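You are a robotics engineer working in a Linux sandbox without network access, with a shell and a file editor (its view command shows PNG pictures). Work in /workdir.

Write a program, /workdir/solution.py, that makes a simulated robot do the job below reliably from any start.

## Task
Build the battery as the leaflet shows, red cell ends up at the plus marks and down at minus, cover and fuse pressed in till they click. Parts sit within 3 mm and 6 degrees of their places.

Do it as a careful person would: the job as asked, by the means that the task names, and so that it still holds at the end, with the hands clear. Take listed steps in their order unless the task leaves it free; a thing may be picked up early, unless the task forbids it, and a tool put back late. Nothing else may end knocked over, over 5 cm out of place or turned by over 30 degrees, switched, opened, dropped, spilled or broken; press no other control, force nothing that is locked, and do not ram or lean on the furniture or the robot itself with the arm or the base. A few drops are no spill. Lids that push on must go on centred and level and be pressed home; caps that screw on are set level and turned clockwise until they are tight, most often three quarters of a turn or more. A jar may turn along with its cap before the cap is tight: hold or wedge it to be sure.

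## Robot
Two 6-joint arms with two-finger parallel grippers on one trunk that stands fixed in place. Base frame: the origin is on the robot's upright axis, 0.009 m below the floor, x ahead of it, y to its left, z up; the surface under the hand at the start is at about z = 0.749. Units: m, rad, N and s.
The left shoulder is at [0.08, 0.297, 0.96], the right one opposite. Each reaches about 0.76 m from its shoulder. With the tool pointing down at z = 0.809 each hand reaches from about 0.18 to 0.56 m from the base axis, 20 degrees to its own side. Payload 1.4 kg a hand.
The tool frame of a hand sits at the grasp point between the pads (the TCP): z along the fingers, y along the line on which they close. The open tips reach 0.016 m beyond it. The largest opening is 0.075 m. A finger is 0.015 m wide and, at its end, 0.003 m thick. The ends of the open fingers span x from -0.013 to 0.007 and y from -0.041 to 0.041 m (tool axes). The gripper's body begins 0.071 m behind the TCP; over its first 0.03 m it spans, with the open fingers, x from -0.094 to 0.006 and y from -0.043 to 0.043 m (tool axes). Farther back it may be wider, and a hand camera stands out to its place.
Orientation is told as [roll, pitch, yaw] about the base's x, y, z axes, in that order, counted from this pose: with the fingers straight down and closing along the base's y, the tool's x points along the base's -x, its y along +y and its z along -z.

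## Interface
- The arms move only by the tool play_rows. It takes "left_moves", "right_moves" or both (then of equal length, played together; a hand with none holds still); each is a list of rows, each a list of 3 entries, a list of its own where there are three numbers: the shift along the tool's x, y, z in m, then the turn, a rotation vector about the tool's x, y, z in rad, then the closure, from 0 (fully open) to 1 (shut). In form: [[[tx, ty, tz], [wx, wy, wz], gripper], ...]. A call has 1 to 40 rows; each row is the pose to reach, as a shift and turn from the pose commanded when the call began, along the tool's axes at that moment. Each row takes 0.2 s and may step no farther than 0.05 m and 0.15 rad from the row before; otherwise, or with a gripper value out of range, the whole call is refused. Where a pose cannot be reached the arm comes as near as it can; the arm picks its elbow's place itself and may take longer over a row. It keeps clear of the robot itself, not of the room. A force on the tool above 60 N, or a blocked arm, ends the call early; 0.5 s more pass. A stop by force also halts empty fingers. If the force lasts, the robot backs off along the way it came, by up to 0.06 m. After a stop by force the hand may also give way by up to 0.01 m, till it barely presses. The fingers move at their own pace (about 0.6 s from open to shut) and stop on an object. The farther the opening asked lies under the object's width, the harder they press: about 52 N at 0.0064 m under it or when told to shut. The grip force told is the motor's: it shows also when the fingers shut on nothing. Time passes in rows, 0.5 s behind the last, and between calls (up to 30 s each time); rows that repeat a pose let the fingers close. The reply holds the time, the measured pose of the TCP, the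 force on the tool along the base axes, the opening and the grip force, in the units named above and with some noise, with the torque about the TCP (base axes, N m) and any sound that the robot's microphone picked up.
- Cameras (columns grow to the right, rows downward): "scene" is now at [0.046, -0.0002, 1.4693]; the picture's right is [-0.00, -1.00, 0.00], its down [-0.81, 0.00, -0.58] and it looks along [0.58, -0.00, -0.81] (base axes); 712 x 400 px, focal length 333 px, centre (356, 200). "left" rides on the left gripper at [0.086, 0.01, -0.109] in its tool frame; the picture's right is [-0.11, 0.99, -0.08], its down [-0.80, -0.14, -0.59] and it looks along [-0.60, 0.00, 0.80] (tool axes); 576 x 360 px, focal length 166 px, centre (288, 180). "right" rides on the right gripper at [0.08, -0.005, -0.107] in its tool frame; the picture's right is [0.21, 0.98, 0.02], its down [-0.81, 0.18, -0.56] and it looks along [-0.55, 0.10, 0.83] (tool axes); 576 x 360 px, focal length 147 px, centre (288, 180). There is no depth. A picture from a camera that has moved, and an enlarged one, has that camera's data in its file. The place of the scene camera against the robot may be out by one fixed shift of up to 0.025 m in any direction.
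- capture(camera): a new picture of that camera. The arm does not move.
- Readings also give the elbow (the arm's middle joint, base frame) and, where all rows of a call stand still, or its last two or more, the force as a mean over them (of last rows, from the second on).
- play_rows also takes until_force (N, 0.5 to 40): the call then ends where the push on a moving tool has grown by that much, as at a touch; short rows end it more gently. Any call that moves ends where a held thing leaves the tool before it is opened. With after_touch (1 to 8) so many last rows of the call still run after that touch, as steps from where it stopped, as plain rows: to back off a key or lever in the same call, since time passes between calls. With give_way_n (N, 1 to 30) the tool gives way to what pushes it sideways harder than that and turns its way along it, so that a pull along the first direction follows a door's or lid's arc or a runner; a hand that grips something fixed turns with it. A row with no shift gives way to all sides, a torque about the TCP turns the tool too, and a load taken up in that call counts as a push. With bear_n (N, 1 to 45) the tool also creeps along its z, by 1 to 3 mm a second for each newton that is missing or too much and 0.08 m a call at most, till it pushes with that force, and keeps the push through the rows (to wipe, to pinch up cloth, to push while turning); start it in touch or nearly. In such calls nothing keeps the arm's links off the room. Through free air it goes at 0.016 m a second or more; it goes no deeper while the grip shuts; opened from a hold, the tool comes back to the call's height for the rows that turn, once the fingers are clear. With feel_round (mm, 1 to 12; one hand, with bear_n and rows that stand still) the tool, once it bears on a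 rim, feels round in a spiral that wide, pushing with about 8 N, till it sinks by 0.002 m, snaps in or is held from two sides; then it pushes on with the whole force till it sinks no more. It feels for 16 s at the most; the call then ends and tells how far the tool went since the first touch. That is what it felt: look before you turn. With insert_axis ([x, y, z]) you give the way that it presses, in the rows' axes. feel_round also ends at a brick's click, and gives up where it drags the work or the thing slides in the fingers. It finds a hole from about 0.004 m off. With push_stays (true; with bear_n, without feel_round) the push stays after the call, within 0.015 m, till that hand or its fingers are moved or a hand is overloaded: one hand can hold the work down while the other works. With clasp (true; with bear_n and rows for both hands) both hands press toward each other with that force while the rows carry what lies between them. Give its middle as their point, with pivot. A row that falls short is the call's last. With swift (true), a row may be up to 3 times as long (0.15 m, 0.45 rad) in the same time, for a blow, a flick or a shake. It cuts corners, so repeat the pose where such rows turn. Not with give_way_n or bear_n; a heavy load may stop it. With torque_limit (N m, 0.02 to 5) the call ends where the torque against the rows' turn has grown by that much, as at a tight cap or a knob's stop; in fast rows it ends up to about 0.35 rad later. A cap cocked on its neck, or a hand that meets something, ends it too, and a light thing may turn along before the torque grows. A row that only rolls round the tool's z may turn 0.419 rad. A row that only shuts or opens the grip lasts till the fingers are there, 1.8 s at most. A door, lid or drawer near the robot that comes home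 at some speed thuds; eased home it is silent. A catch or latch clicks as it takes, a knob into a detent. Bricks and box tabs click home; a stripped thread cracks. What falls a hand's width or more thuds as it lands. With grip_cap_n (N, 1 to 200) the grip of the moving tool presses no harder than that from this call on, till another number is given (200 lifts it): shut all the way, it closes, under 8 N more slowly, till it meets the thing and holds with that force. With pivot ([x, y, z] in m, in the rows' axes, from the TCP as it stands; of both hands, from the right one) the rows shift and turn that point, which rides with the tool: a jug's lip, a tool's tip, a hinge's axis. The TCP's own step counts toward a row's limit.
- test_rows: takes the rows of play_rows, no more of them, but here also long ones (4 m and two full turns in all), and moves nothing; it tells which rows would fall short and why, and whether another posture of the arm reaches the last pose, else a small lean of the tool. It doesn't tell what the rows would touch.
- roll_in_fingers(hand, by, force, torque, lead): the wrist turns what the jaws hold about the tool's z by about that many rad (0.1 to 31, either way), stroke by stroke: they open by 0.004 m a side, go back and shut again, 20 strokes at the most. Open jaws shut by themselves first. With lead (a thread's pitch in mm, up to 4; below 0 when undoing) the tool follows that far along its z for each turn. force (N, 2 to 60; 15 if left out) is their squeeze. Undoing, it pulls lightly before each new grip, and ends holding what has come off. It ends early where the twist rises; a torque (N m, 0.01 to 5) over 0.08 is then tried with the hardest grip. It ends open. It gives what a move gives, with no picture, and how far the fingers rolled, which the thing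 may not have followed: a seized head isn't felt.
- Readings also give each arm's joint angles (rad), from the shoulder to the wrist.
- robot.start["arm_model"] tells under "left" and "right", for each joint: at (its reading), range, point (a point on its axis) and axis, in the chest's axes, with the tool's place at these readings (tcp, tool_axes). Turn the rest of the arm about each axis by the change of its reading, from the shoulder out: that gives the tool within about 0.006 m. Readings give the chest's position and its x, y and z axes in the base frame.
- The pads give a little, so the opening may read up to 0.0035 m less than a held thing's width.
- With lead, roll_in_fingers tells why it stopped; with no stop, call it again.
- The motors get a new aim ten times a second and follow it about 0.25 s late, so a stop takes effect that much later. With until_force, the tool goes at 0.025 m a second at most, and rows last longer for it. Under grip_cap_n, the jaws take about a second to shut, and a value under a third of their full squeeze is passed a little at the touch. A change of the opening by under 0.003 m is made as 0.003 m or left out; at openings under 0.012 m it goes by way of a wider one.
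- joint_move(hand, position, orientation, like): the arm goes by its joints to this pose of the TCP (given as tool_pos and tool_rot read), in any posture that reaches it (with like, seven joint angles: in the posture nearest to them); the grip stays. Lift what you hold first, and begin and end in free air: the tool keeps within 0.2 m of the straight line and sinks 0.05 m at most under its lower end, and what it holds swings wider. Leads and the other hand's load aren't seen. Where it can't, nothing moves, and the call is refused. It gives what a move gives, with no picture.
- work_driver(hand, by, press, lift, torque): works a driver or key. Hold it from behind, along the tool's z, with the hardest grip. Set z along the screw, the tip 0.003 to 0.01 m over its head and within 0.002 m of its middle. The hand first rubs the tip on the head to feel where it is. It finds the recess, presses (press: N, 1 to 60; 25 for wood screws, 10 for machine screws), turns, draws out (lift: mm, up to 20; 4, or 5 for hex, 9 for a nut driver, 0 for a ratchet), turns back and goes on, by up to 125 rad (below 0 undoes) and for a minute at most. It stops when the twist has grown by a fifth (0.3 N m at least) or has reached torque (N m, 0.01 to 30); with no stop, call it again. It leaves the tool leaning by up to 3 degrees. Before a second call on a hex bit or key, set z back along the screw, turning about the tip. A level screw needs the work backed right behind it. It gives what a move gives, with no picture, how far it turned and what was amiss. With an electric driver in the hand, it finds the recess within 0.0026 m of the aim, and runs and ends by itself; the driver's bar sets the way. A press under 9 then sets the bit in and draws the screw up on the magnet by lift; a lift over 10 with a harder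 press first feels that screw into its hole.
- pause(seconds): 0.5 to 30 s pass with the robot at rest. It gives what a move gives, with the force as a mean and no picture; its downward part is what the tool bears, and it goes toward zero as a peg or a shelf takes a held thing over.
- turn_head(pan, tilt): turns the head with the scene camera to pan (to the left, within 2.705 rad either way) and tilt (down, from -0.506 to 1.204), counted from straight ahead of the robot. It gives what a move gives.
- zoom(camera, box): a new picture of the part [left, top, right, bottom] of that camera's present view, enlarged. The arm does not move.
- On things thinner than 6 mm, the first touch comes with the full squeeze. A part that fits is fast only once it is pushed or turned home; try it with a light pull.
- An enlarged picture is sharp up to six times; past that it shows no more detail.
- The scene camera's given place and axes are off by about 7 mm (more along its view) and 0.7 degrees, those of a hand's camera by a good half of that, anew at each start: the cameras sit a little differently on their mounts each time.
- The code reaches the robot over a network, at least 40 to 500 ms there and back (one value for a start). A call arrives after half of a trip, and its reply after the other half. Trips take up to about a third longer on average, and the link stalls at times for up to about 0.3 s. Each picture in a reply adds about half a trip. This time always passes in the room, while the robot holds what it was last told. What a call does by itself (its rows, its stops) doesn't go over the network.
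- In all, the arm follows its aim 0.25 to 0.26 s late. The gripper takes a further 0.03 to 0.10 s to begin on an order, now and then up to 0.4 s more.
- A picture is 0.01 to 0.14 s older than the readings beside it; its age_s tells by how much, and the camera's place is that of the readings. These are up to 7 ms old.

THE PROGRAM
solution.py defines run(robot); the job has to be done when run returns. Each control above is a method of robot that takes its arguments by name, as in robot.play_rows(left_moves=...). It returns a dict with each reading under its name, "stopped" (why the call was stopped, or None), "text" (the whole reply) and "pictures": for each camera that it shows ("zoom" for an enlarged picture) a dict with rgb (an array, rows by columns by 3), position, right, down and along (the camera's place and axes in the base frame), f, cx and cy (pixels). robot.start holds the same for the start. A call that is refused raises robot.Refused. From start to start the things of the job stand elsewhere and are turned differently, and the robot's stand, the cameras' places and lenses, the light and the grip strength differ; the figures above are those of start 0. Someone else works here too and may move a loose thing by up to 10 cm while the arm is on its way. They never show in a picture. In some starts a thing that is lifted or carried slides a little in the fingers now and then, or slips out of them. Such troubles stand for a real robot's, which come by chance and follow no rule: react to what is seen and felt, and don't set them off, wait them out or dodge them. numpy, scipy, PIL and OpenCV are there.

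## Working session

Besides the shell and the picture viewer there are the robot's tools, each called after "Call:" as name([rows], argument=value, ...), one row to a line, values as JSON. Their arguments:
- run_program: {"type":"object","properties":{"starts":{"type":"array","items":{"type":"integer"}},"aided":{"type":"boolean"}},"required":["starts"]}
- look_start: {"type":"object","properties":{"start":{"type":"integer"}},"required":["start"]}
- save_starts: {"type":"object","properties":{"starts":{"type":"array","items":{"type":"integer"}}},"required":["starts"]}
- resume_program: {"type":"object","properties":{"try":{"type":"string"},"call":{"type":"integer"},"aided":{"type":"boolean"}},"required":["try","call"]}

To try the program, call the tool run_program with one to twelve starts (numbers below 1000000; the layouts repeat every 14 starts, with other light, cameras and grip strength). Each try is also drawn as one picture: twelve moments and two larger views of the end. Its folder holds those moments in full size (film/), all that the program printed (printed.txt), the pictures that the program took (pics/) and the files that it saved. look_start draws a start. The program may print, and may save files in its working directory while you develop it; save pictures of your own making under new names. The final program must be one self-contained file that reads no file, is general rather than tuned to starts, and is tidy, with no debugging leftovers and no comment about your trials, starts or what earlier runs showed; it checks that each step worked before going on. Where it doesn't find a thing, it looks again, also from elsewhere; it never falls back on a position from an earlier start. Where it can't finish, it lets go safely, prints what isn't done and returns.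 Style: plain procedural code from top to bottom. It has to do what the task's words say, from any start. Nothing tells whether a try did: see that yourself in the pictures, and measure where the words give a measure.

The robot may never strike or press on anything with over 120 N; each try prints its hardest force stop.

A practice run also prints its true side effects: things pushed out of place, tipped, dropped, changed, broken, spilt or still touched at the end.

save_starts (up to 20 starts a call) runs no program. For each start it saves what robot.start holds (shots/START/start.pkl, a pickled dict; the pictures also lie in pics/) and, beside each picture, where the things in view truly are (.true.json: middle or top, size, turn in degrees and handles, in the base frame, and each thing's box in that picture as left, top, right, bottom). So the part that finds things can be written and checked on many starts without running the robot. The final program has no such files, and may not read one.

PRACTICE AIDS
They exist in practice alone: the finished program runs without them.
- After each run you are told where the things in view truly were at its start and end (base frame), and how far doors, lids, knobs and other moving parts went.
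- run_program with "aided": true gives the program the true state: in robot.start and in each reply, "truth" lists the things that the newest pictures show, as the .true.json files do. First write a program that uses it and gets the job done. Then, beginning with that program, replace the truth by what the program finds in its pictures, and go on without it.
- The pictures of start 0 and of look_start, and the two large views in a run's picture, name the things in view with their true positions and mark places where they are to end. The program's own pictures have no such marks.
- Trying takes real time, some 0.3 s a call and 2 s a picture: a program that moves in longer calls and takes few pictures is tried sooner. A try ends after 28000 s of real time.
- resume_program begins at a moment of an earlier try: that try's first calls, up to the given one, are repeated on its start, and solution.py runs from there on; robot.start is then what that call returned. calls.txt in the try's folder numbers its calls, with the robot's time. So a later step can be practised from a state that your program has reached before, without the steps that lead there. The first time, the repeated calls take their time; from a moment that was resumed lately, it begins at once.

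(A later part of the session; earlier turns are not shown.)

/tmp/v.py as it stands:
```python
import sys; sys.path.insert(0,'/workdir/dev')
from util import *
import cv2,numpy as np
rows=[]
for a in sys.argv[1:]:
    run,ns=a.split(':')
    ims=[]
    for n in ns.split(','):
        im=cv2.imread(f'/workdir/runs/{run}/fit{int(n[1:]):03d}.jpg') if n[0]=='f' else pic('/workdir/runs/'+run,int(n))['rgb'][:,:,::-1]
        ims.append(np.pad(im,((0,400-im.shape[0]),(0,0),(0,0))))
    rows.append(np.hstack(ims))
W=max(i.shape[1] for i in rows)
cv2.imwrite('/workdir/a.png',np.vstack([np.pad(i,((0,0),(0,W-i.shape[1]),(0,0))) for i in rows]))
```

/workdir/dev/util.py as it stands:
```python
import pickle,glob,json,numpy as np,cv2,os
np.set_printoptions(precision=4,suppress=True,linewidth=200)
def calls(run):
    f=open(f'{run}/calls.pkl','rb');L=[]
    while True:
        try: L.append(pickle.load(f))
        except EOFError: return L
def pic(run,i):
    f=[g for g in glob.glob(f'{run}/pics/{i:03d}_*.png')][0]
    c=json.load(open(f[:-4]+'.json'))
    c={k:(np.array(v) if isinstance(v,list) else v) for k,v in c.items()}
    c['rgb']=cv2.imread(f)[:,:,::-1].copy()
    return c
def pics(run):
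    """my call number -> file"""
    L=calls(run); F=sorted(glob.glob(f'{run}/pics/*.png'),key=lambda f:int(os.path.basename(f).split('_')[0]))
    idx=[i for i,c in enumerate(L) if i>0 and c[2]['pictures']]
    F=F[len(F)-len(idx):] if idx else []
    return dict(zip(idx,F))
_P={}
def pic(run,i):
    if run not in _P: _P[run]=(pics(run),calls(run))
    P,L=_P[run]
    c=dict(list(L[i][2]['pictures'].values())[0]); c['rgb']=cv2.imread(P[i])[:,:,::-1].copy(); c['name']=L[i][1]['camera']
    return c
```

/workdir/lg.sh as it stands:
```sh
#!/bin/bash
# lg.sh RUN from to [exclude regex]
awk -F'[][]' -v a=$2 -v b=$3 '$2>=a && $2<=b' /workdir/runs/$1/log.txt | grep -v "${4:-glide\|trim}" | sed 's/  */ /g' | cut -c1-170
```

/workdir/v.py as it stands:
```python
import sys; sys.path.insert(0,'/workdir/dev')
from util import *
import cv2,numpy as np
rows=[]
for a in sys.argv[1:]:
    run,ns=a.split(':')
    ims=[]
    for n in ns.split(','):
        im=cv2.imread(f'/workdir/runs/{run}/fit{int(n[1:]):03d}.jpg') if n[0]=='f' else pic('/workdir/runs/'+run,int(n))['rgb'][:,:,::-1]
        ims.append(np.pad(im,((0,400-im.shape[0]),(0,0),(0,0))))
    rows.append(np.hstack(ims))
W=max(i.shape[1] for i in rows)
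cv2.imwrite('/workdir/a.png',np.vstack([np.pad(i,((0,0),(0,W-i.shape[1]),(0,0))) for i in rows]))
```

```bash
cd /workdir; cp -r src dev/src_c10b; awk '/STATE 4/{f=1} f' runs/045_start164/log.txt | grep -v "glide\|trim\|slid\|\] fit\|at grasp\|gripped 0\|STATE" | sed 's/  */ /g' | cut -c1-130 | head -70
```

```text
[258] PLAN cell right 2.8 True 0 34 0.018 [-21. 155. 32.] [ 11. -44. 37.]
[280] entering [1.1 0.3 1.7]
[281] lowered 2 [ -0.7 -0.2 -10.8] 0
[282] lowered 2 [-0.3 0.7 1.8] 0
[282] let go True 0.0175
[289] SEATED cell [-0. 0.5 0.2] [-0.1 -0.5]
[292] PLAN cell left 3.5 True 0.013 4 0.018 [ 42. 337. 20.] [-11. 44. 37.]
[313] entering [-0. -1.5 2.8]
[314] lowered 2 [ -0.3 -0.3 -11.7] 0.013
[314] let go True 0.0175
[321] SEATED cell [-0.3 0.2 -0.2] [0.1 0.7]
[324] PLAN cell right 3.5 True 0.013 3 0.018 [-56. 99. 32.] [-11. -0. 37.]
[347] entering [1. 2. 2.3]
[348] lowered 2 [ -0.3 0. -12.4] 0.013
[348] let go True 0.0173
[355] SEATED cell [-0.3 0.2 0.1] [0. 0.7]
[358] PLAN cell right 4.2 True 0.006 5 0.018 [ 22. 223. 32.] [-11. -44. 37.]
[378] entering [ 2.2 -0.1 1.4]
[379] lowered 2 [ -0.2 0.1 -12.4] 0.006
[380] lowered 2 [ 0.6 1.5 -5.8] 0.006
[380] let go True 0.0175
[387] SEATED cell [-0.3 0.2 0.1] [-0.4 0.6]
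[390] PLAN cell right 3.4 True 0.013 23 0.018 [-21. 105. 32.] [-11. 22. 37.]
[413] entering [ 1.5 -0.1 0.7]
[414] lowered 2 [ 0.1 -0.3 -12.6] 0.013
[414] let go True 0.0173
[421] guesses [ 0.56 0.51 -0.02 -0.4 -0.16]
[421] SEATED cell [ 8.4 0.5 -4.4] [ 5.7 -0. ]
[421] The cell is not in its seat.
[439] found cell [-14. 21. 36.] [-0. -0. -1.] 40 16 0.34
[445] guesses [ 0.54 0.51 -0.08 -0.34 -0.2 ]
[445] SEATED cell [ 8.5 0.6 -4.3] [6. 0.1]
[445] The cell is not in its seat.
[460] found cell [-119. 230. 32.] [-0. 0. -1.] 80 10 0.25
[478] found cell [-14. 21. 36.] [-0. -0. -1.] 40 16 0.34
[499] board 0.8298755186721992
[499] BOARD [ 0.7 -4.8 0. ] [ 0. 0. -0.1]
[499] Not done: 2 x cell to be built in; 1 x spacer to be built in; 1 x contact board to be built in; 1 x cover to be built in; 1 
```

```bash
cd /workdir && awk '/STATE 12/{f=1} f' runs/045_start163/log.txt | grep -v "glide\|trim\|slid\|STATE" | sed 's/  */ /g' | cut -c1-150 | head -60; grep -B6 -A6 "TEXT stopped" runs/045_start165/log.txt | cut -c1-170
```

```text
[491] PLAN cover right 14.4 False 0 38 0.071 [ 50. 122. 26.] [ 58. 160. 26.]
[494] fit cover s67/98 s77/95 r104/124 r7/13 moved [ 1.7 -0.4 -0.4] [-0.1 0.8 -0. ] [-3. -2. 3. -1. -5. -1.]
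[500] at grasp [ -9.1 -2.9 -13. ]
[500] The cover was not gripped.
[507] PLAN cover right 14.9 False 0 27 0.071 [ 50. 122. 26.] [-100. -127. 26.]
[510] fit cover s91/110 s75/94 r140/147 r6/35 moved [ 1.5 -0. -1.1] [ 0.2 -0.2 -0.6] [ -9. 1. 1. 0. -23. -5.]
[519] at grasp [ 5. 3. -14.4]
[519] The cover was not gripped.
[526] PLAN cover right 15.1 False 0 39 0.071 [ 50. 122. 26.] [ 58. 160. 26.]
[529] fit cover s75/99 s74/95 r115/118 r5/9 moved [ 1.3 -0.2 -0.6] [-0. 0. -0.2] [-4. -4. 8. -5. -4. -3.]
[538] at grasp [-10.6 -1.6 -8.3]
[538] The cover was not gripped.
[545] PLAN cover right 15.4 False 0 38 0.071 [ 50. 122. 26.] [ 58. 160. 26.]
[548] fit cover s75/96 s78/95 r118/125 r7/13 moved [ 1.7 0. -0.5] [ 0.1 0.9 -0.2] [-2. -3. 5. -2. -7. -1.]
[555] at grasp [ -9.1 -3.3 -10.8]
[555] The cover was not gripped.
[562] PLAN cover right 16.0 False 0 27 0.071 [ 50. 122. 26.] [-100. -127. 26.]
[565] fit cover s88/111 s74/94 r141/148 r9/37 moved [ 1.5 -0.2 -1. ] [-0. -0.2 -0.4] [ -6. 0. 0. 1. -14. -6.]
[572] at grasp [ 4.7 3.1 -15.1]
[572] The cover was not gripped.
[579] PLAN cover right 16.1 False 0 39 0.071 [ 50. 122. 26.] [ 58. 160. 26.]
[582] fit cover s72/103 s76/95 r116/116 r6/9 moved [ 1.2 -0.2 -0.5] [ 0. -0.1 -0.2] [-5. -4. 6. -3. -3. -4.]
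[590] at grasp [-10.7 -2.6 -8.8]
[590] The cover was not gripped.
[597] PLAN cover left 16.7 False 0 29 0.071 [ 50. 122. 26.] [ 92. 155. 26.]
[600] fit cover s75/103 s69/85 l113/142 l166/195 moved [ 0.7 -0.5 0.1] [-0.3 -0.5 0.4] [ 9. 10. -6. -5. 8. 6.]
[605] at grasp [ -4.3 3. -12.7]
[605] The cover was not gripped.
[612] PLAN cover left 16.5 False 0 29 0.071 [ 50. 122. 26.] [-117. -62. 26.]
[615] fit cover s72/105 s68/85 l119/138 l168/198 moved [ 0.8 -0.5 0.1] [-0. -0.5 -0.3] [ 9. 10. -5. -6. 7. 7.]
[621] at grasp [ -4.3 2.6 -12.6]
[621] The cover was not gripped.
[628] PLAN cover left 16.8 False 0 30 0.071 [ 50. 122. 26.] [ 92. 155. 26.]
[631] fit cover s80/103 s75/92 l110/128 l223/250 moved [ 0.9 -0.5 0. ] [-0.4 -0.3 0.5] [ 5. -1. 3. -3. 1. 2.]
[637] at grasp [ -7.4 3.3 -12.9]
[637] The cover was not gripped.
[644] PLAN cover left 17.3 False 0 31 0.071 [ 50. 122. 26.] [ 92. 155. 26.]
[647] fit cover s74/96 s77/94 l110/125 l255/300 moved [ 0.8 -0.3 0.1] [-0.4 -0.3 0.5] [ 3. -9. 12. -5. -4. -1.]
[655] at grasp [-10.2 1.9 -11.5]
[655] The cover was not gripped.
[662] PLAN cover left 17.8 False 0 30 0.071 [ 50. 122. 26.] [ 92. 155. 26.]
[665] fit cover s77/102 s77/92 l116/134 l220/246 moved [ 0.8 -0.3 0.1] [-0.2 -0.2 0.5] [ 5. 1. 2. -3. 1. 2.]
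[672] at grasp [ -6.4 2.7 -12.8]
[672] The cover was not gripped.
[679] PLAN cover left 17.9 False 0 32 0.071 [ 50. 122. 26.] [ 92. 155. 26.]
[682] fit cover s70/100 s67/88 l94/110 l254/318 moved [ 0.6 -0.2 0.6] [-0.2 -0.3 0.4] [ 4. -10. 15. -11. -5. -0.]
[690] at grasp [-12.1 2.8 -9.6]
[690] The cover was not gripped.
[716] board 0.8376068376068376
[716] BOARD [ 6.6 -3. 0. ] [ 0. 0. -0.1]
[716] Not done: 1 x cover to be built in; 1 x fuse to be built in.
```

```bash
cd /workdir && ./lg.sh 045_start164 404 421 zzzz | grep -v trim; python3 v.py 045_start164:f387 045_start164:f421; grep -n -i "stopp" runs/045_start165/log.txt | cut -c1-200; grep -n -i "force\|stop" runs/045_start165/calls.txt | head
```

```text
[405] slid [-0. 0. 0.] 0.0
[405] fit cell s46/68 s200/282 l17/29 l263/305 r45/82 r139/208 moved [ 0.1 -0.3 0. ] [-0.6 0.3 0.1] grip change [ 0.1 -0.2 -0.2] [-1. 3. -3. 5. 1. 3.]
[413] glide right [ 2. -5. 3. -4. 3. 0.] [0.5 0.6 1.2] [0. 1. 0. 0. 0. 0.] [-1.8 -1.5 1. ] 0.0173
[413] entering [ 1.5 -0.1 0.7]
[414] glide right [-3. 3. -2. 1. -6. -1.] [ 0.3 -0. -0.5] [ 1. -1. 1. -1. 1. 0.] [ 3.4 2.1 -0.3] 0.0173
[414] lowered 2 [ 0.1 -0.3 -12.6] 0.013
[414] let go True 0.0173
[417] glide right [ 0. 8. -13. 9. 13. -6.] [ 2.3 -1.1 0.3] [ 0. -1. -1. 1. 0. 0.] [-0.3 0.1 -1.6] 0.0324
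[418] glide right [ 6. -4. 0. 32. -1. 10.] [-4.7 7.2 -0.4] [-1. -1. 1. 1. -1. -1.] [ 2.4 -1.4 2.3] 0.0324
[421] fit cell s41/60 s225/315 l14/46 l234/301 r18/47 r215/280 moved [-4.6 -0.2 4.6] [ 1.1 -2.1 -0.1] [ 2. -6. 2. 1. 3. 2.]
[421] guesses [ 0.56 0.51 -0.02 -0.4 -0.16]
[421] fit cell s58/81 s225/309 l22/60 l234/290 r32/62 r213/272 moved [-8.6 0.3 4.5] [ 0.6 5.7 10.2] [ 3. -7. 5. -2. 1. 1.]
[421] SEATED cell [ 8.4 0.5 -4.4] [ 5.7 -0. ]
[421] The cell is not in its seat.
[421] STATE 8
621:[635] A move was stopped: stopped in row 4 (right hand): the force on the tool passed its limit at 60 N (the readings are from after the stop); the commanded pose is now the measured one
```

View /workdir/a.png

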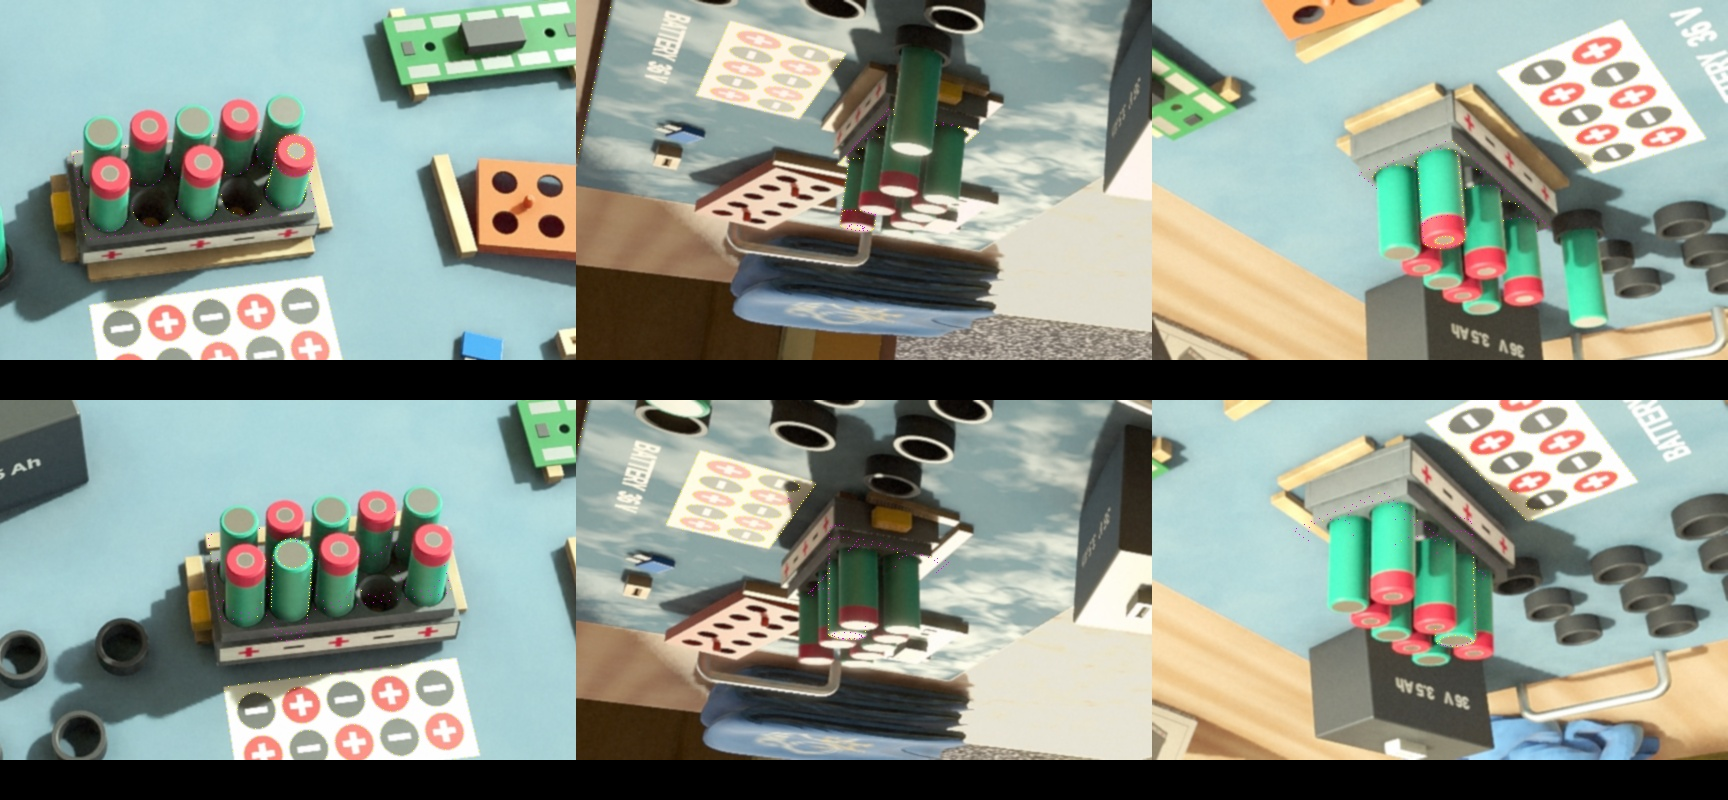

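```bash
cd /workdir && wc -l src/*.py && cat src/8_handle.py
```

```text
   193 src/1_geometry.py
   194 src/2_motion.py
   185 src/3_vision.py
   217 src/4_calib.py
   174 src/5_shapes.py
   327 src/6_find.py
   219 src/7_plan.py
   354 src/8_handle.py
   232 src/9_job.py
  2095 total
# ---------------------------------------------------------------- taking and putting

FINGERTIPS = TIP + [[0, -0.01, 0], [0, 0.01, 0]]


def lifted(hand, pose, height):
    """Motor angles for the pose raised to this height, with the tool leaning outward as far as that needs."""
    axis = unit(np.cross(pose[0] - shoulder(hand), UP))
    tries = [motor_angles(hand, (np.r_[pose[0][:2], height], turn(lean * axis) @ pose[1])) for lean in np.arange(0, 0.8, 0.03)]
    return np.clip(next((q for q in tries if joint_margin(q) > 0), max(tries, key=joint_margin)), JOINT_LOW, JOINT_HIGH)


def route_to(hand, end, held=None):
    """Motor angles up from where the hand is, across above everything, and down to the end pose."""
    start, maps = true_pose(hand), height_maps(others(held))
    cloud = gripper_cloud(hand, 5 * round(200 * ARM[hand]["width"]))
    if held:
        cloud = np.vstack([cloud, held["grip"][0] + part_cloud(held["kind"]) @ held["grip"][1].T])
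    for height in np.arange(min(start[0][2], end[0][2], 0.99), 1.0, 0.01):
        across = np.linspace(*[lifted(hand, pose, max(height, pose[0][2])) for pose in (start, end)], 30)
        if not any(crowding(maps, shifted(true_pose(hand, q), -0.018 * UP), cloud) for q in across):
            break
    up, down = [[lifted(hand, pose, z) for z in np.arange(pose[0][2], height, 0.015)] for pose in (start, end)]
    return up[1:] + list(across) + down[::-1]


def travel(robot, hand, end, held=None):
    return glide(robot, {hand: route_to(hand, end, held)}, 0.12 if held else 0.17)


def go_to_rest(robot, *hands):
    glide(robot, {hand: route_to(hand, rest_pose(hand)) for hand in hands}, 0.17)
    for hand in hands:
        ARM[hand]["local"] = np.zeros(6)


def refit(views, part, spread, holder=None, odds=0.8, reach=12):
    """Brings the part's pose and the arms' calibration into line with the pictures. Tells if the part is there."""
    before = part["pose"], {hand: arm["local"] for hand, arm in ARM.items()}
    from_hands = [view for view in views if view["camera"] in ARM]
    for reaches in ((reach, 5, 4), (4, 3, 2, 2)):
        pose, corrections, met, missed = fit_part(views, part, spread, reaches, True, holder)
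        for view in from_hands:
            correct_arm(view, corrections[view["camera"]])
        part["pose"] = compose(true_pose(holder), pose) if holder else pose
    dev_fit(views, part, before, met, missed, holder)  # DEV
    if met < max(15, odds * missed):
        part["pose"] = before[0]
        for view in from_hands:
            correct_arm(view, before[1][view["camera"]] - ARM[view["camera"]]["local"])
        return False
    if holder:
        part["grip"] = pose
    return True


def start_from_best(views, part, poses, spread):
    """Gives the part that one of the poses from which it fits the pictures best, and tells which it is."""
    scores = []
    for pose in poses:
        part["pose"] = pose
        met, missed = fit_part(views, part, spread, (14, 4, 3, 3), True)[2:]
        scores.append((met - missed) / (met + missed + 20))
    print("guesses", np.round(scores, 2))  # DEV
    part["pose"] = poses[np.argmax(scores)]
    return np.argmax(scores)


def close_views(robot, cameras, part, point, marks=()):
    views = [look_at(robot, camera, point, 3.6 if part["kind"] == "fuse" else 2.2) for camera in cameras]
    for view in views:
        if view["camera"] in ARM:
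            align_hand(view, marks)
    return views


def likeliest_grip(views, hand, part):
    """Tries all the ways in which the part may have slid and swung between the pads."""
    tool, pad = true_pose(hand), mid_pad(6)
    step, swing = (0.0005, 0.06) if part["kind"] == "fuse" else (0.001, 0.025)
    slides = step * np.array([(x, 0, z) for x in range(-14, 15) for z in range(-14, 15)])
    outlines, found = [], []
    for view in views:
        outline, seen = visible_outline(view, part)
        outline = outline[seen & in_picture(view, project(view, at(part["pose"], outline[:, :3])))]
        outlines += [(view, outline[::1 + len(outline) // 90])] * (len(outline) > 0)
    for angle in swing * np.arange(-12, 13):
        grip = compose((pad - ry(angle) @ pad, ry(angle)), part["grip"])
        scores = -np.linalg.norm(slides, axis=1) / step - abs(angle) / swing
        for view, outline in outlines:
            outline = placed(outline, compose(tool, grip))
            across = traced(view, outline)[2] * max(1, 0.8 * step * view["f"] / norm(view["pose"][0] - tool[0]))
            scores += contrast(view, outline, project(view, outline[:, :3] + (slides @ tool[1].T)[:, None]), across).sum(1)
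        found.append((scores.max(), shifted(grip, slides[scores.argmax()])))
    grip = max(found, key=lambda f: f[0])[1]
    print("slid", ((compose(grip, invert(part["grip"]))[0] + (grip[1] @ part["grip"][1].T - np.eye(3)) @ pad) * 1000).round(1), np.degrees(turn_vector(grip[1] @ part["grip"][1].T)[1]).round(1))  # DEV
    return grip


def measure_held(robot, hand, part, focus):
    """Measures how the part lies in the fingers. Tells if it was seen there."""
    part["pose"] = compose(true_pose(hand), part["grip"])
    views = close_views(robot, ("scene", OTHER[hand], hand), part, focus)
    part["pose"] = compose(true_pose(hand), part["grip"])
    part["pose"] = compose(true_pose(hand), likeliest_grip(views, hand, part))
    return refit(views, part, IN_FINGERS, hand, reach=5 if part["kind"] in ("cell", "fuse") else 20)


def holding(hand, hold):
    return -0.0045 < ARM[hand]["width"] - hold["width"] < 0.003


def height_left(hand, goal, points):
    return -shortfall(hand, goal, points)[0][:, 2].mean()


def swing_to(hand, goal, points):
    """Motor angles after the swing of the shoulder that brings the points to their height at the goal."""
    miss, J = shortfall(hand, goal, points)
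    return ARM[hand]["q"] + [0, miss[:, 2].mean() / J[:, 2, 1].mean(), 0, 0, 0, 0]


def take(robot, plan):
    """Picks the part up as planned. Tells if it is in the fingers."""
    hand, part, hold = plan["hand"], plan["part"], plan["grasp"]
    part["pose"] = pose = plan["from"]
    ARM[hand].update(opening=hold["opening"] / 1000, local=np.zeros(6))
    if not travel(robot, hand, shifted(compose(pose, hold["approach"]), 0.02 * UP)):
        return False
    middle, spread = middle_of(part), spread_of(part)
    views = close_views(robot, ("scene", hand), part, middle, KIT["loose"])
    reverse = compose((middle - rz(np.pi) @ middle, rz(np.pi)), pose)
    if part["kind"] == "fuse" and abs(pose[1][2, 2]) < 0.5 and start_from_best(views, part, [pose, reverse], spread):
        print("The fuse lies the other way round.")
        return False
    if not (refit(views, part, spread) or refit(views[1:], part, spread, odds=0.4 if KIT["failed"] else 1.2)):
        print("The", part["kind"], "is not where it was.")
        forget(part)
        KIT["near_views"] = views[1:]
        return False
    goal, room = compose(part["pose"], hold["pose"]), hold["opening"] / 1000 - hold["width"]
    rise = 0.005 if room > 0.011 else 0.017
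    above = [shifted(compose(part["pose"], hold[name]), rise * UP) for name in ("approach", "pose")]
    if not move(robot, hand, *above, speed=0.05) or height_left(hand, goal, FINGERTIPS) > rise + 0.009:
        print("The way to the", part["kind"], "is blocked.")
        return False
    trim(robot, hand, goal, FINGERTIPS, np.clip(room / 10, 0.0005, 0.0014))
    glide(robot, {hand: [swing_to(hand, shifted(goal, max(rise - 0.008, 0) * UP), FINGERTIPS)]}, 0.02, False)
    if rise > 0.008:
        move(robot, hand, goal, speed=0.02, free=False)
    print("at grasp", (compose(invert(goal), true_pose(hand))[0] * 1000).round(1))  # DEV
    if norm(true_pose(hand)[0] - goal[0]) < 0.006:
        set_opening(robot, hand, 0.0)
        found, nominal = compose(invert(true_pose(hand)), part["pose"]), invert(hold["pose"])
        part["grip"] = np.where([1, 0, 1], found[0], nominal[0]), nominal[1]
        print("gripped", ARM[hand]["width"], round(hold["width"], 4), (compose(invert(goal), true_pose(hand))[0] * 1000).round(1))  # DEV
        if holding(hand, hold) and move(robot, hand, shifted(true_pose(hand), 0.022 * UP), speed=0.05, free=False) and holding(hand, hold):
            return True
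    print("The", part["kind"], "was not gripped.")
    let_go(robot, hand, hold["opening"])
    return False


def let_go(robot, hand, opening):
    """Stops pushing, opens the fingers to so many millimetres, and draws them back."""
    bear(robot, hand, 0)
    set_opening(robot, hand, opening / 1000)
    pose = backed(true_pose(hand))
    move(robot, hand, pose, shifted(pose, 0.02 * UP), speed=0.05, free=False)


def lowest_points(part, pose):
    """Points of the held part, in the tool's frame, that lead the way as it is lowered to the pose."""
    points = np.vstack(SOLIDS[part["kind"]])
    heights = points[:, 2] * np.sign(pose[1][2, 2])
    points = points[heights < heights.min() + 1]
    return at(part["grip"], points.mean(0, keepdims=True) if part["kind"] == "cell" else points[np.argsort(points @ [0.1, 1, 0.1])[[0, -1]]])


def tool_for(part, pose):
    """The tool's pose that has the held part at this pose."""
    return compose(pose, invert(part["grip"]))


def carry(robot, plan, pose):
    """Brings the held part to this pose. Tells if it is still in the fingers."""
    hand, part = plan["hand"], plan["part"]
    ARM[hand]["local"] = ARM[hand]["local"] / 2
    return travel(robot, hand, tool_for(part, pose), part) and holding(hand, plan["grasp"])


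def put_down(robot, plan):
    """Sets the held part on a free place."""
    hand, part = plan["hand"], plan["part"]
    if carry(robot, plan, shifted(plan["to"], 0.02 * UP)):
        measure_held(robot, hand, part, middle_of(dict(part, pose=plan["to"])) + 0.02 * UP)
        goal = tool_for(part, plan["to"])
        move(robot, hand, shifted(goal, 0.012 * UP), shifted(goal, (plan["drop"] or -0.005) * UP), speed=0.03, free=False)
    let_go(robot, hand, plan["grasp"]["opening"])
    part.update(pose=plan["to"], propped=False)


def put_aside(robot, plan):
    """Sets the held part on the best free place for this grasp, or else back where it was."""
    part, key = plan["part"], (plan["hand"], plan["number"])
    maps = height_maps(others(part))
    tables = [stand(maps, part["kind"], pose, [(0, 0)]) for pose in spare_poses(maps, part)]
    ways = [table[key] for table in tables if key in table] or [(0, plan["from"])]
    put_down(robot, dict(plan, to=min(ways, key=lambda way: way[0])[1], drop=0))


def watch(robot, hand, point):
    """Brings the hand's camera near to the point, from its own side."""
    R = rest_pose(hand)[1]
    ARM[hand]["opening"] = 0.0
    travel(robot, hand, (point + [-0.07, 0.27 * SIDE[hand], 0.11] - R @ ARM[hand]["mount"][0], R))


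def lower_in(robot, plan, goal, points):
    """Lowers the held part from the mouth of its seat step by step, rubbing it round if it sticks. Tells if it is in far enough."""
    hand, (_, entry, _, enough) = plan["hand"], np.multiply(SEATS[plan["part"]["kind"]], KIT["scale"])
    end, forces = plan["drop"] if plan["drop"] > 0.004 else -0.004, [3, 6]
    left, stuck = height_left(hand, goal, points), False
    while left > min(enough, plan["drop"] + 0.003) and holding(hand, plan["grasp"]):
        if stuck and (not forces or left > entry + 0.006) or norm(shortfall(hand, goal, points)[0].mean(0)[:2]) > 0.008:
            return left < enough
        if stuck:
            bear(robot, hand, forces.pop(0), points.mean(0), 1.5)
        else:
            step = 0.01 if left > entry - 0.004 else 0.025
            move(robot, hand, shifted(goal, max(left - step, end) * UP), speed=0.03, free=False)
        left, stuck = height_left(hand, goal, points), height_left(hand, goal, points) > left - 0.004
        print("lowered", len(forces), (shortfall(hand, goal, points)[0].mean(0) * 1000).round(1), plan["drop"])  # DEV
    return left < enough


def wedge_in(robot, plan, goal, points):
    """Works the lower blade of the held fuse into the slot, then draws the other in after it. Tells if the cameras show them there."""
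    hand, part, seat = plan["hand"], plan["part"], seat_pose("fuse", None)
    outward = unit((seat[0] - shoulder(hand)) * [1, 1, 0])
    for force, draw in ((3, 0), (6, 0), (9, 0), (7, 2.5), (0, 0)):
        bear(robot, hand, force, points.mean(0), aside=force / 3 * outward - draw * seat[1][:, 1])
        print("wedging", (shortfall(hand, goal, points)[0].mean(0) * 1000).round(1), ARM[hand]["force"])  # DEV
    seen = measure_held(robot, hand, part, seat[0] + 0.007 * UP)
    u, v, z = within(seat, part["pose"][0])
    print("wedged", seen, np.round([u, v, z], 1), np.degrees(np.arcsin(part["pose"][1][:, 2] @ seat[1]))[:2].round(1))  # DEV
    return seen and abs(u) < 1.2 and abs(v) < 3.5 and z < SEATS["fuse"][3]


def insert(robot, plan):
    """Brings the held part over its seat and puts it in. Tells if it went in."""
    hand, part, seat = plan["hand"], plan["part"], plan["to"]
    _, entry, clear, _ = np.multiply(SEATS[part["kind"]], KIT["scale"])
    focus, fine = seat[0] + entry * UP, part["kind"] == "fuse"
    if not carry(robot, plan, shifted(seat, (clear + 0.018) * UP)):
        return False
    if fine:
        watch(robot, OTHER[hand], focus)
    for attempt in range(3):
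        if not holding(hand, plan["grasp"]) or not measure_held(robot, hand, part, focus):
            return False
        goal, points = tool_for(part, seat), lowest_points(part, seat)
        rises = np.linspace(max(height_left(hand, goal, points), entry + 0.012), entry + 0.006, 6)
        if not glide(robot, {hand: [lifted(hand, goal, goal[0][2] + z) for z in rises]}, 0.05) or not holding(hand, plan["grasp"]):
            return False
        for _ in range(3 if fine or attempt else 1):
            measure_held(robot, hand, part, focus)
            goal, points = tool_for(part, seat), lowest_points(part, seat)
            if not trim(robot, hand, shifted(goal, entry * UP), points, 0.0005):
                break
        if height_left(hand, goal, points) < entry + 0.014:
            glide(robot, {hand: [swing_to(hand, shifted(goal, (entry - 0.003) * UP), points)]}, 0.02, False)
            print("entering", (shortfall(hand, shifted(goal, entry * UP), points)[0].mean(0) * 1000).round(1))  # DEV
            if (wedge_in if fine else lower_in)(robot, plan, goal, points):
                return True
        clear_of_it = shifted(true_pose(hand), (0.014 + max(entry - height_left(hand, goal, points), 0)) * UP)
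        if move(robot, hand, clear_of_it, speed=0.04, free=False) and true_pose(hand)[0][2] < clear_of_it[0][2] - 0.01:
            return True    # it holds against a light pull
        print("The", part["kind"], "did not go in.")
    return False


def top_of(part):
    axis = part["pose"][1][:, 2]
    return part["pose"][0] + axis * np.sign(axis[2]) * KIT["scale"] * np.vstack(SOLIDS[part["kind"]])[:, 2].max()


def press_home(robot, part, most):
    """Presses on the part's top with the fingers a little apart, harder and harder till a little past its click."""
    maps, opening, ways = height_maps(others(None)), 9, []
    for hand, lean, bearing in itertools.product(SIDE, (0, 2, 4, 7, 10, 15, 20), range(-90, 91, 15) if part["kind"] == "cell" else [0]):
        R = KIT["board"][1] @ tool_axes(*np.radians([bearing, lean]))
        ways.append((pose_cost(maps, hand, (top_of(part) + 0.005 * UP - R @ TIP, R), opening, 0.003) + lean / 2, hand, R))
    cost, hand, R = min(ways, key=lambda way: way[0])
    ARM[hand].update(opening=opening / 1000, local=np.zeros(6))
    if cost < np.inf and travel(robot, hand, (top_of(part) + 0.02 * UP - R @ TIP, R)):
        refit(close_views(robot, ("scene", hand), part, top_of(part), [part]), part, STANDING_PROUD)
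        goal, clicks = (top_of(part) - R @ TIP, R), KIT["clicks"]
        move(robot, hand, shifted(goal, 0.006 * UP), speed=0.04)
        trim(robot, hand, goal, TIP[None], 0.0007)
        glide(robot, {hand: [swing_to(hand, shifted(goal, -0.002 * UP), TIP[None])]}, 0.02, False)
        leeway = (0.0045, 0.007) + np.abs(top_of(part) - part["pose"][0])[:2]
        for force in range(5, most + 1, 5):
            if force > most or not bear(robot, hand, force) or np.any(np.abs(shortfall(hand, goal, TIP[None])[0][0, :2]) > leeway):
                break
            if KIT["clicks"] > clicks:
                most = min(most, force + 10)
            print("press", force, (shortfall(hand, goal, TIP[None])[0][0] * 1000).round(1), ARM[hand]["force"], ARM[hand]["width"])  # DEV
        print("pressed", force, KIT["clicks"] - clicks, R[2, 2])  # DEV
        let_go(robot, hand, opening)
    go_to_rest(robot, hand)


def drag_board(robot, goal):
    """Leads the held board to the goal and past it by as much as the wrists give, pushing harder while it lags."""
    past = shifted(goal, 0.005 * unit(goal[0] - KIT["board"][0]))
    starts = {hand: true_pose(hand) for hand in SIDE}
    ends = {hand: compose(past, compose(invert(KIT["board"]), starts[hand])) for hand in SIDE}
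    forces = {hand: 2 * unit(ends[hand][0] - starts[hand][0]) for hand in SIDE}
    steps = 1 + int(max(norm(ends[hand][0] - starts[hand][0]) for hand in SIDE) / 0.02)
    for step in range(1, steps + 9):
        poses = {hand: between(starts[hand], ends[hand], min(step / steps, 1)) for hand in SIDE}
        aims = {hand: motor_angles(hand, poses[hand]) - ARM[hand]["sag"] + strain(hand, forces[hand]) for hand in SIDE}
        ran = play(robot, {hand: list(np.linspace(ARM[hand]["aim"], aims[hand], 5)[1:]) for hand in SIDE})
        lags = {hand: (poses[hand][0] - true_pose(hand)[0]) * [1, 1, 0] for hand in SIDE}
        print("slide", *[(d * 1000).round(1)[:2] for d in lags.values()], *[f.round(1)[:2] for f in forces.values()])  # DEV
        forces = {hand: forces[hand] + 80 * lags[hand] for hand in SIDE}
        if not ran or max(map(norm, forces.values())) > 14 or (step >= steps and max(map(norm, lags.values())) < 0.005):
            break
    put_board(shifted(goal, sum(true_pose(hand)[0] - ends[hand][0] for hand in SIDE) * [0.5, 0.5, 0]))
    play(robot, {hand: list(np.linspace(arm["aim"], arm["q"] - arm["sag"], 5)) for hand, arm in ARM.items()})


def slide_board(robot, goal):
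    """Takes the board by both handles and slides it to the goal."""
    maps, grips = height_maps(others(None)), {}
    for hand, side in SIDE.items():
        holds = [grasp((u, side * HANDLE_V, HANDLE_TOP - 4), R, mid_pad(8), 8)["pose"] for u in (-30, 0, 30) for R in leaning(0, range(0, 45, 5))]
        costs = [pose_cost(maps, hand, compose(KIT["board"], hold), 26) + (0 if reachable(hand, compose(goal, hold)) else np.inf) for hold in holds]
        if min(costs) == np.inf:
            return False
        grips[hand] = compose(KIT["board"], holds[np.argmin(costs)])
        ARM[hand].update(opening=0.026, local=np.zeros(6))
    arrived = (glide(robot, {hand: route_to(hand, shifted(grips[hand], 0.04 * UP)) for hand in SIDE}, 0.17)
               and glide(robot, {hand: straight(hand, [grips[hand]]) for hand in SIDE}, 0.05))
    if arrived and all(0.003 < set_opening(robot, hand, 0.0) < 0.012 for hand in SIDE):
        drag_board(robot, goal)
    for hand in SIDE:
        set_opening(robot, hand, 0.026)
    glide(robot, {hand: straight(hand, [shifted(true_pose(hand), 0.045 * UP)]) for hand in SIDE}, 0.05, False)
    go_to_rest(robot, *SIDE)
    return find_board(robot)
```

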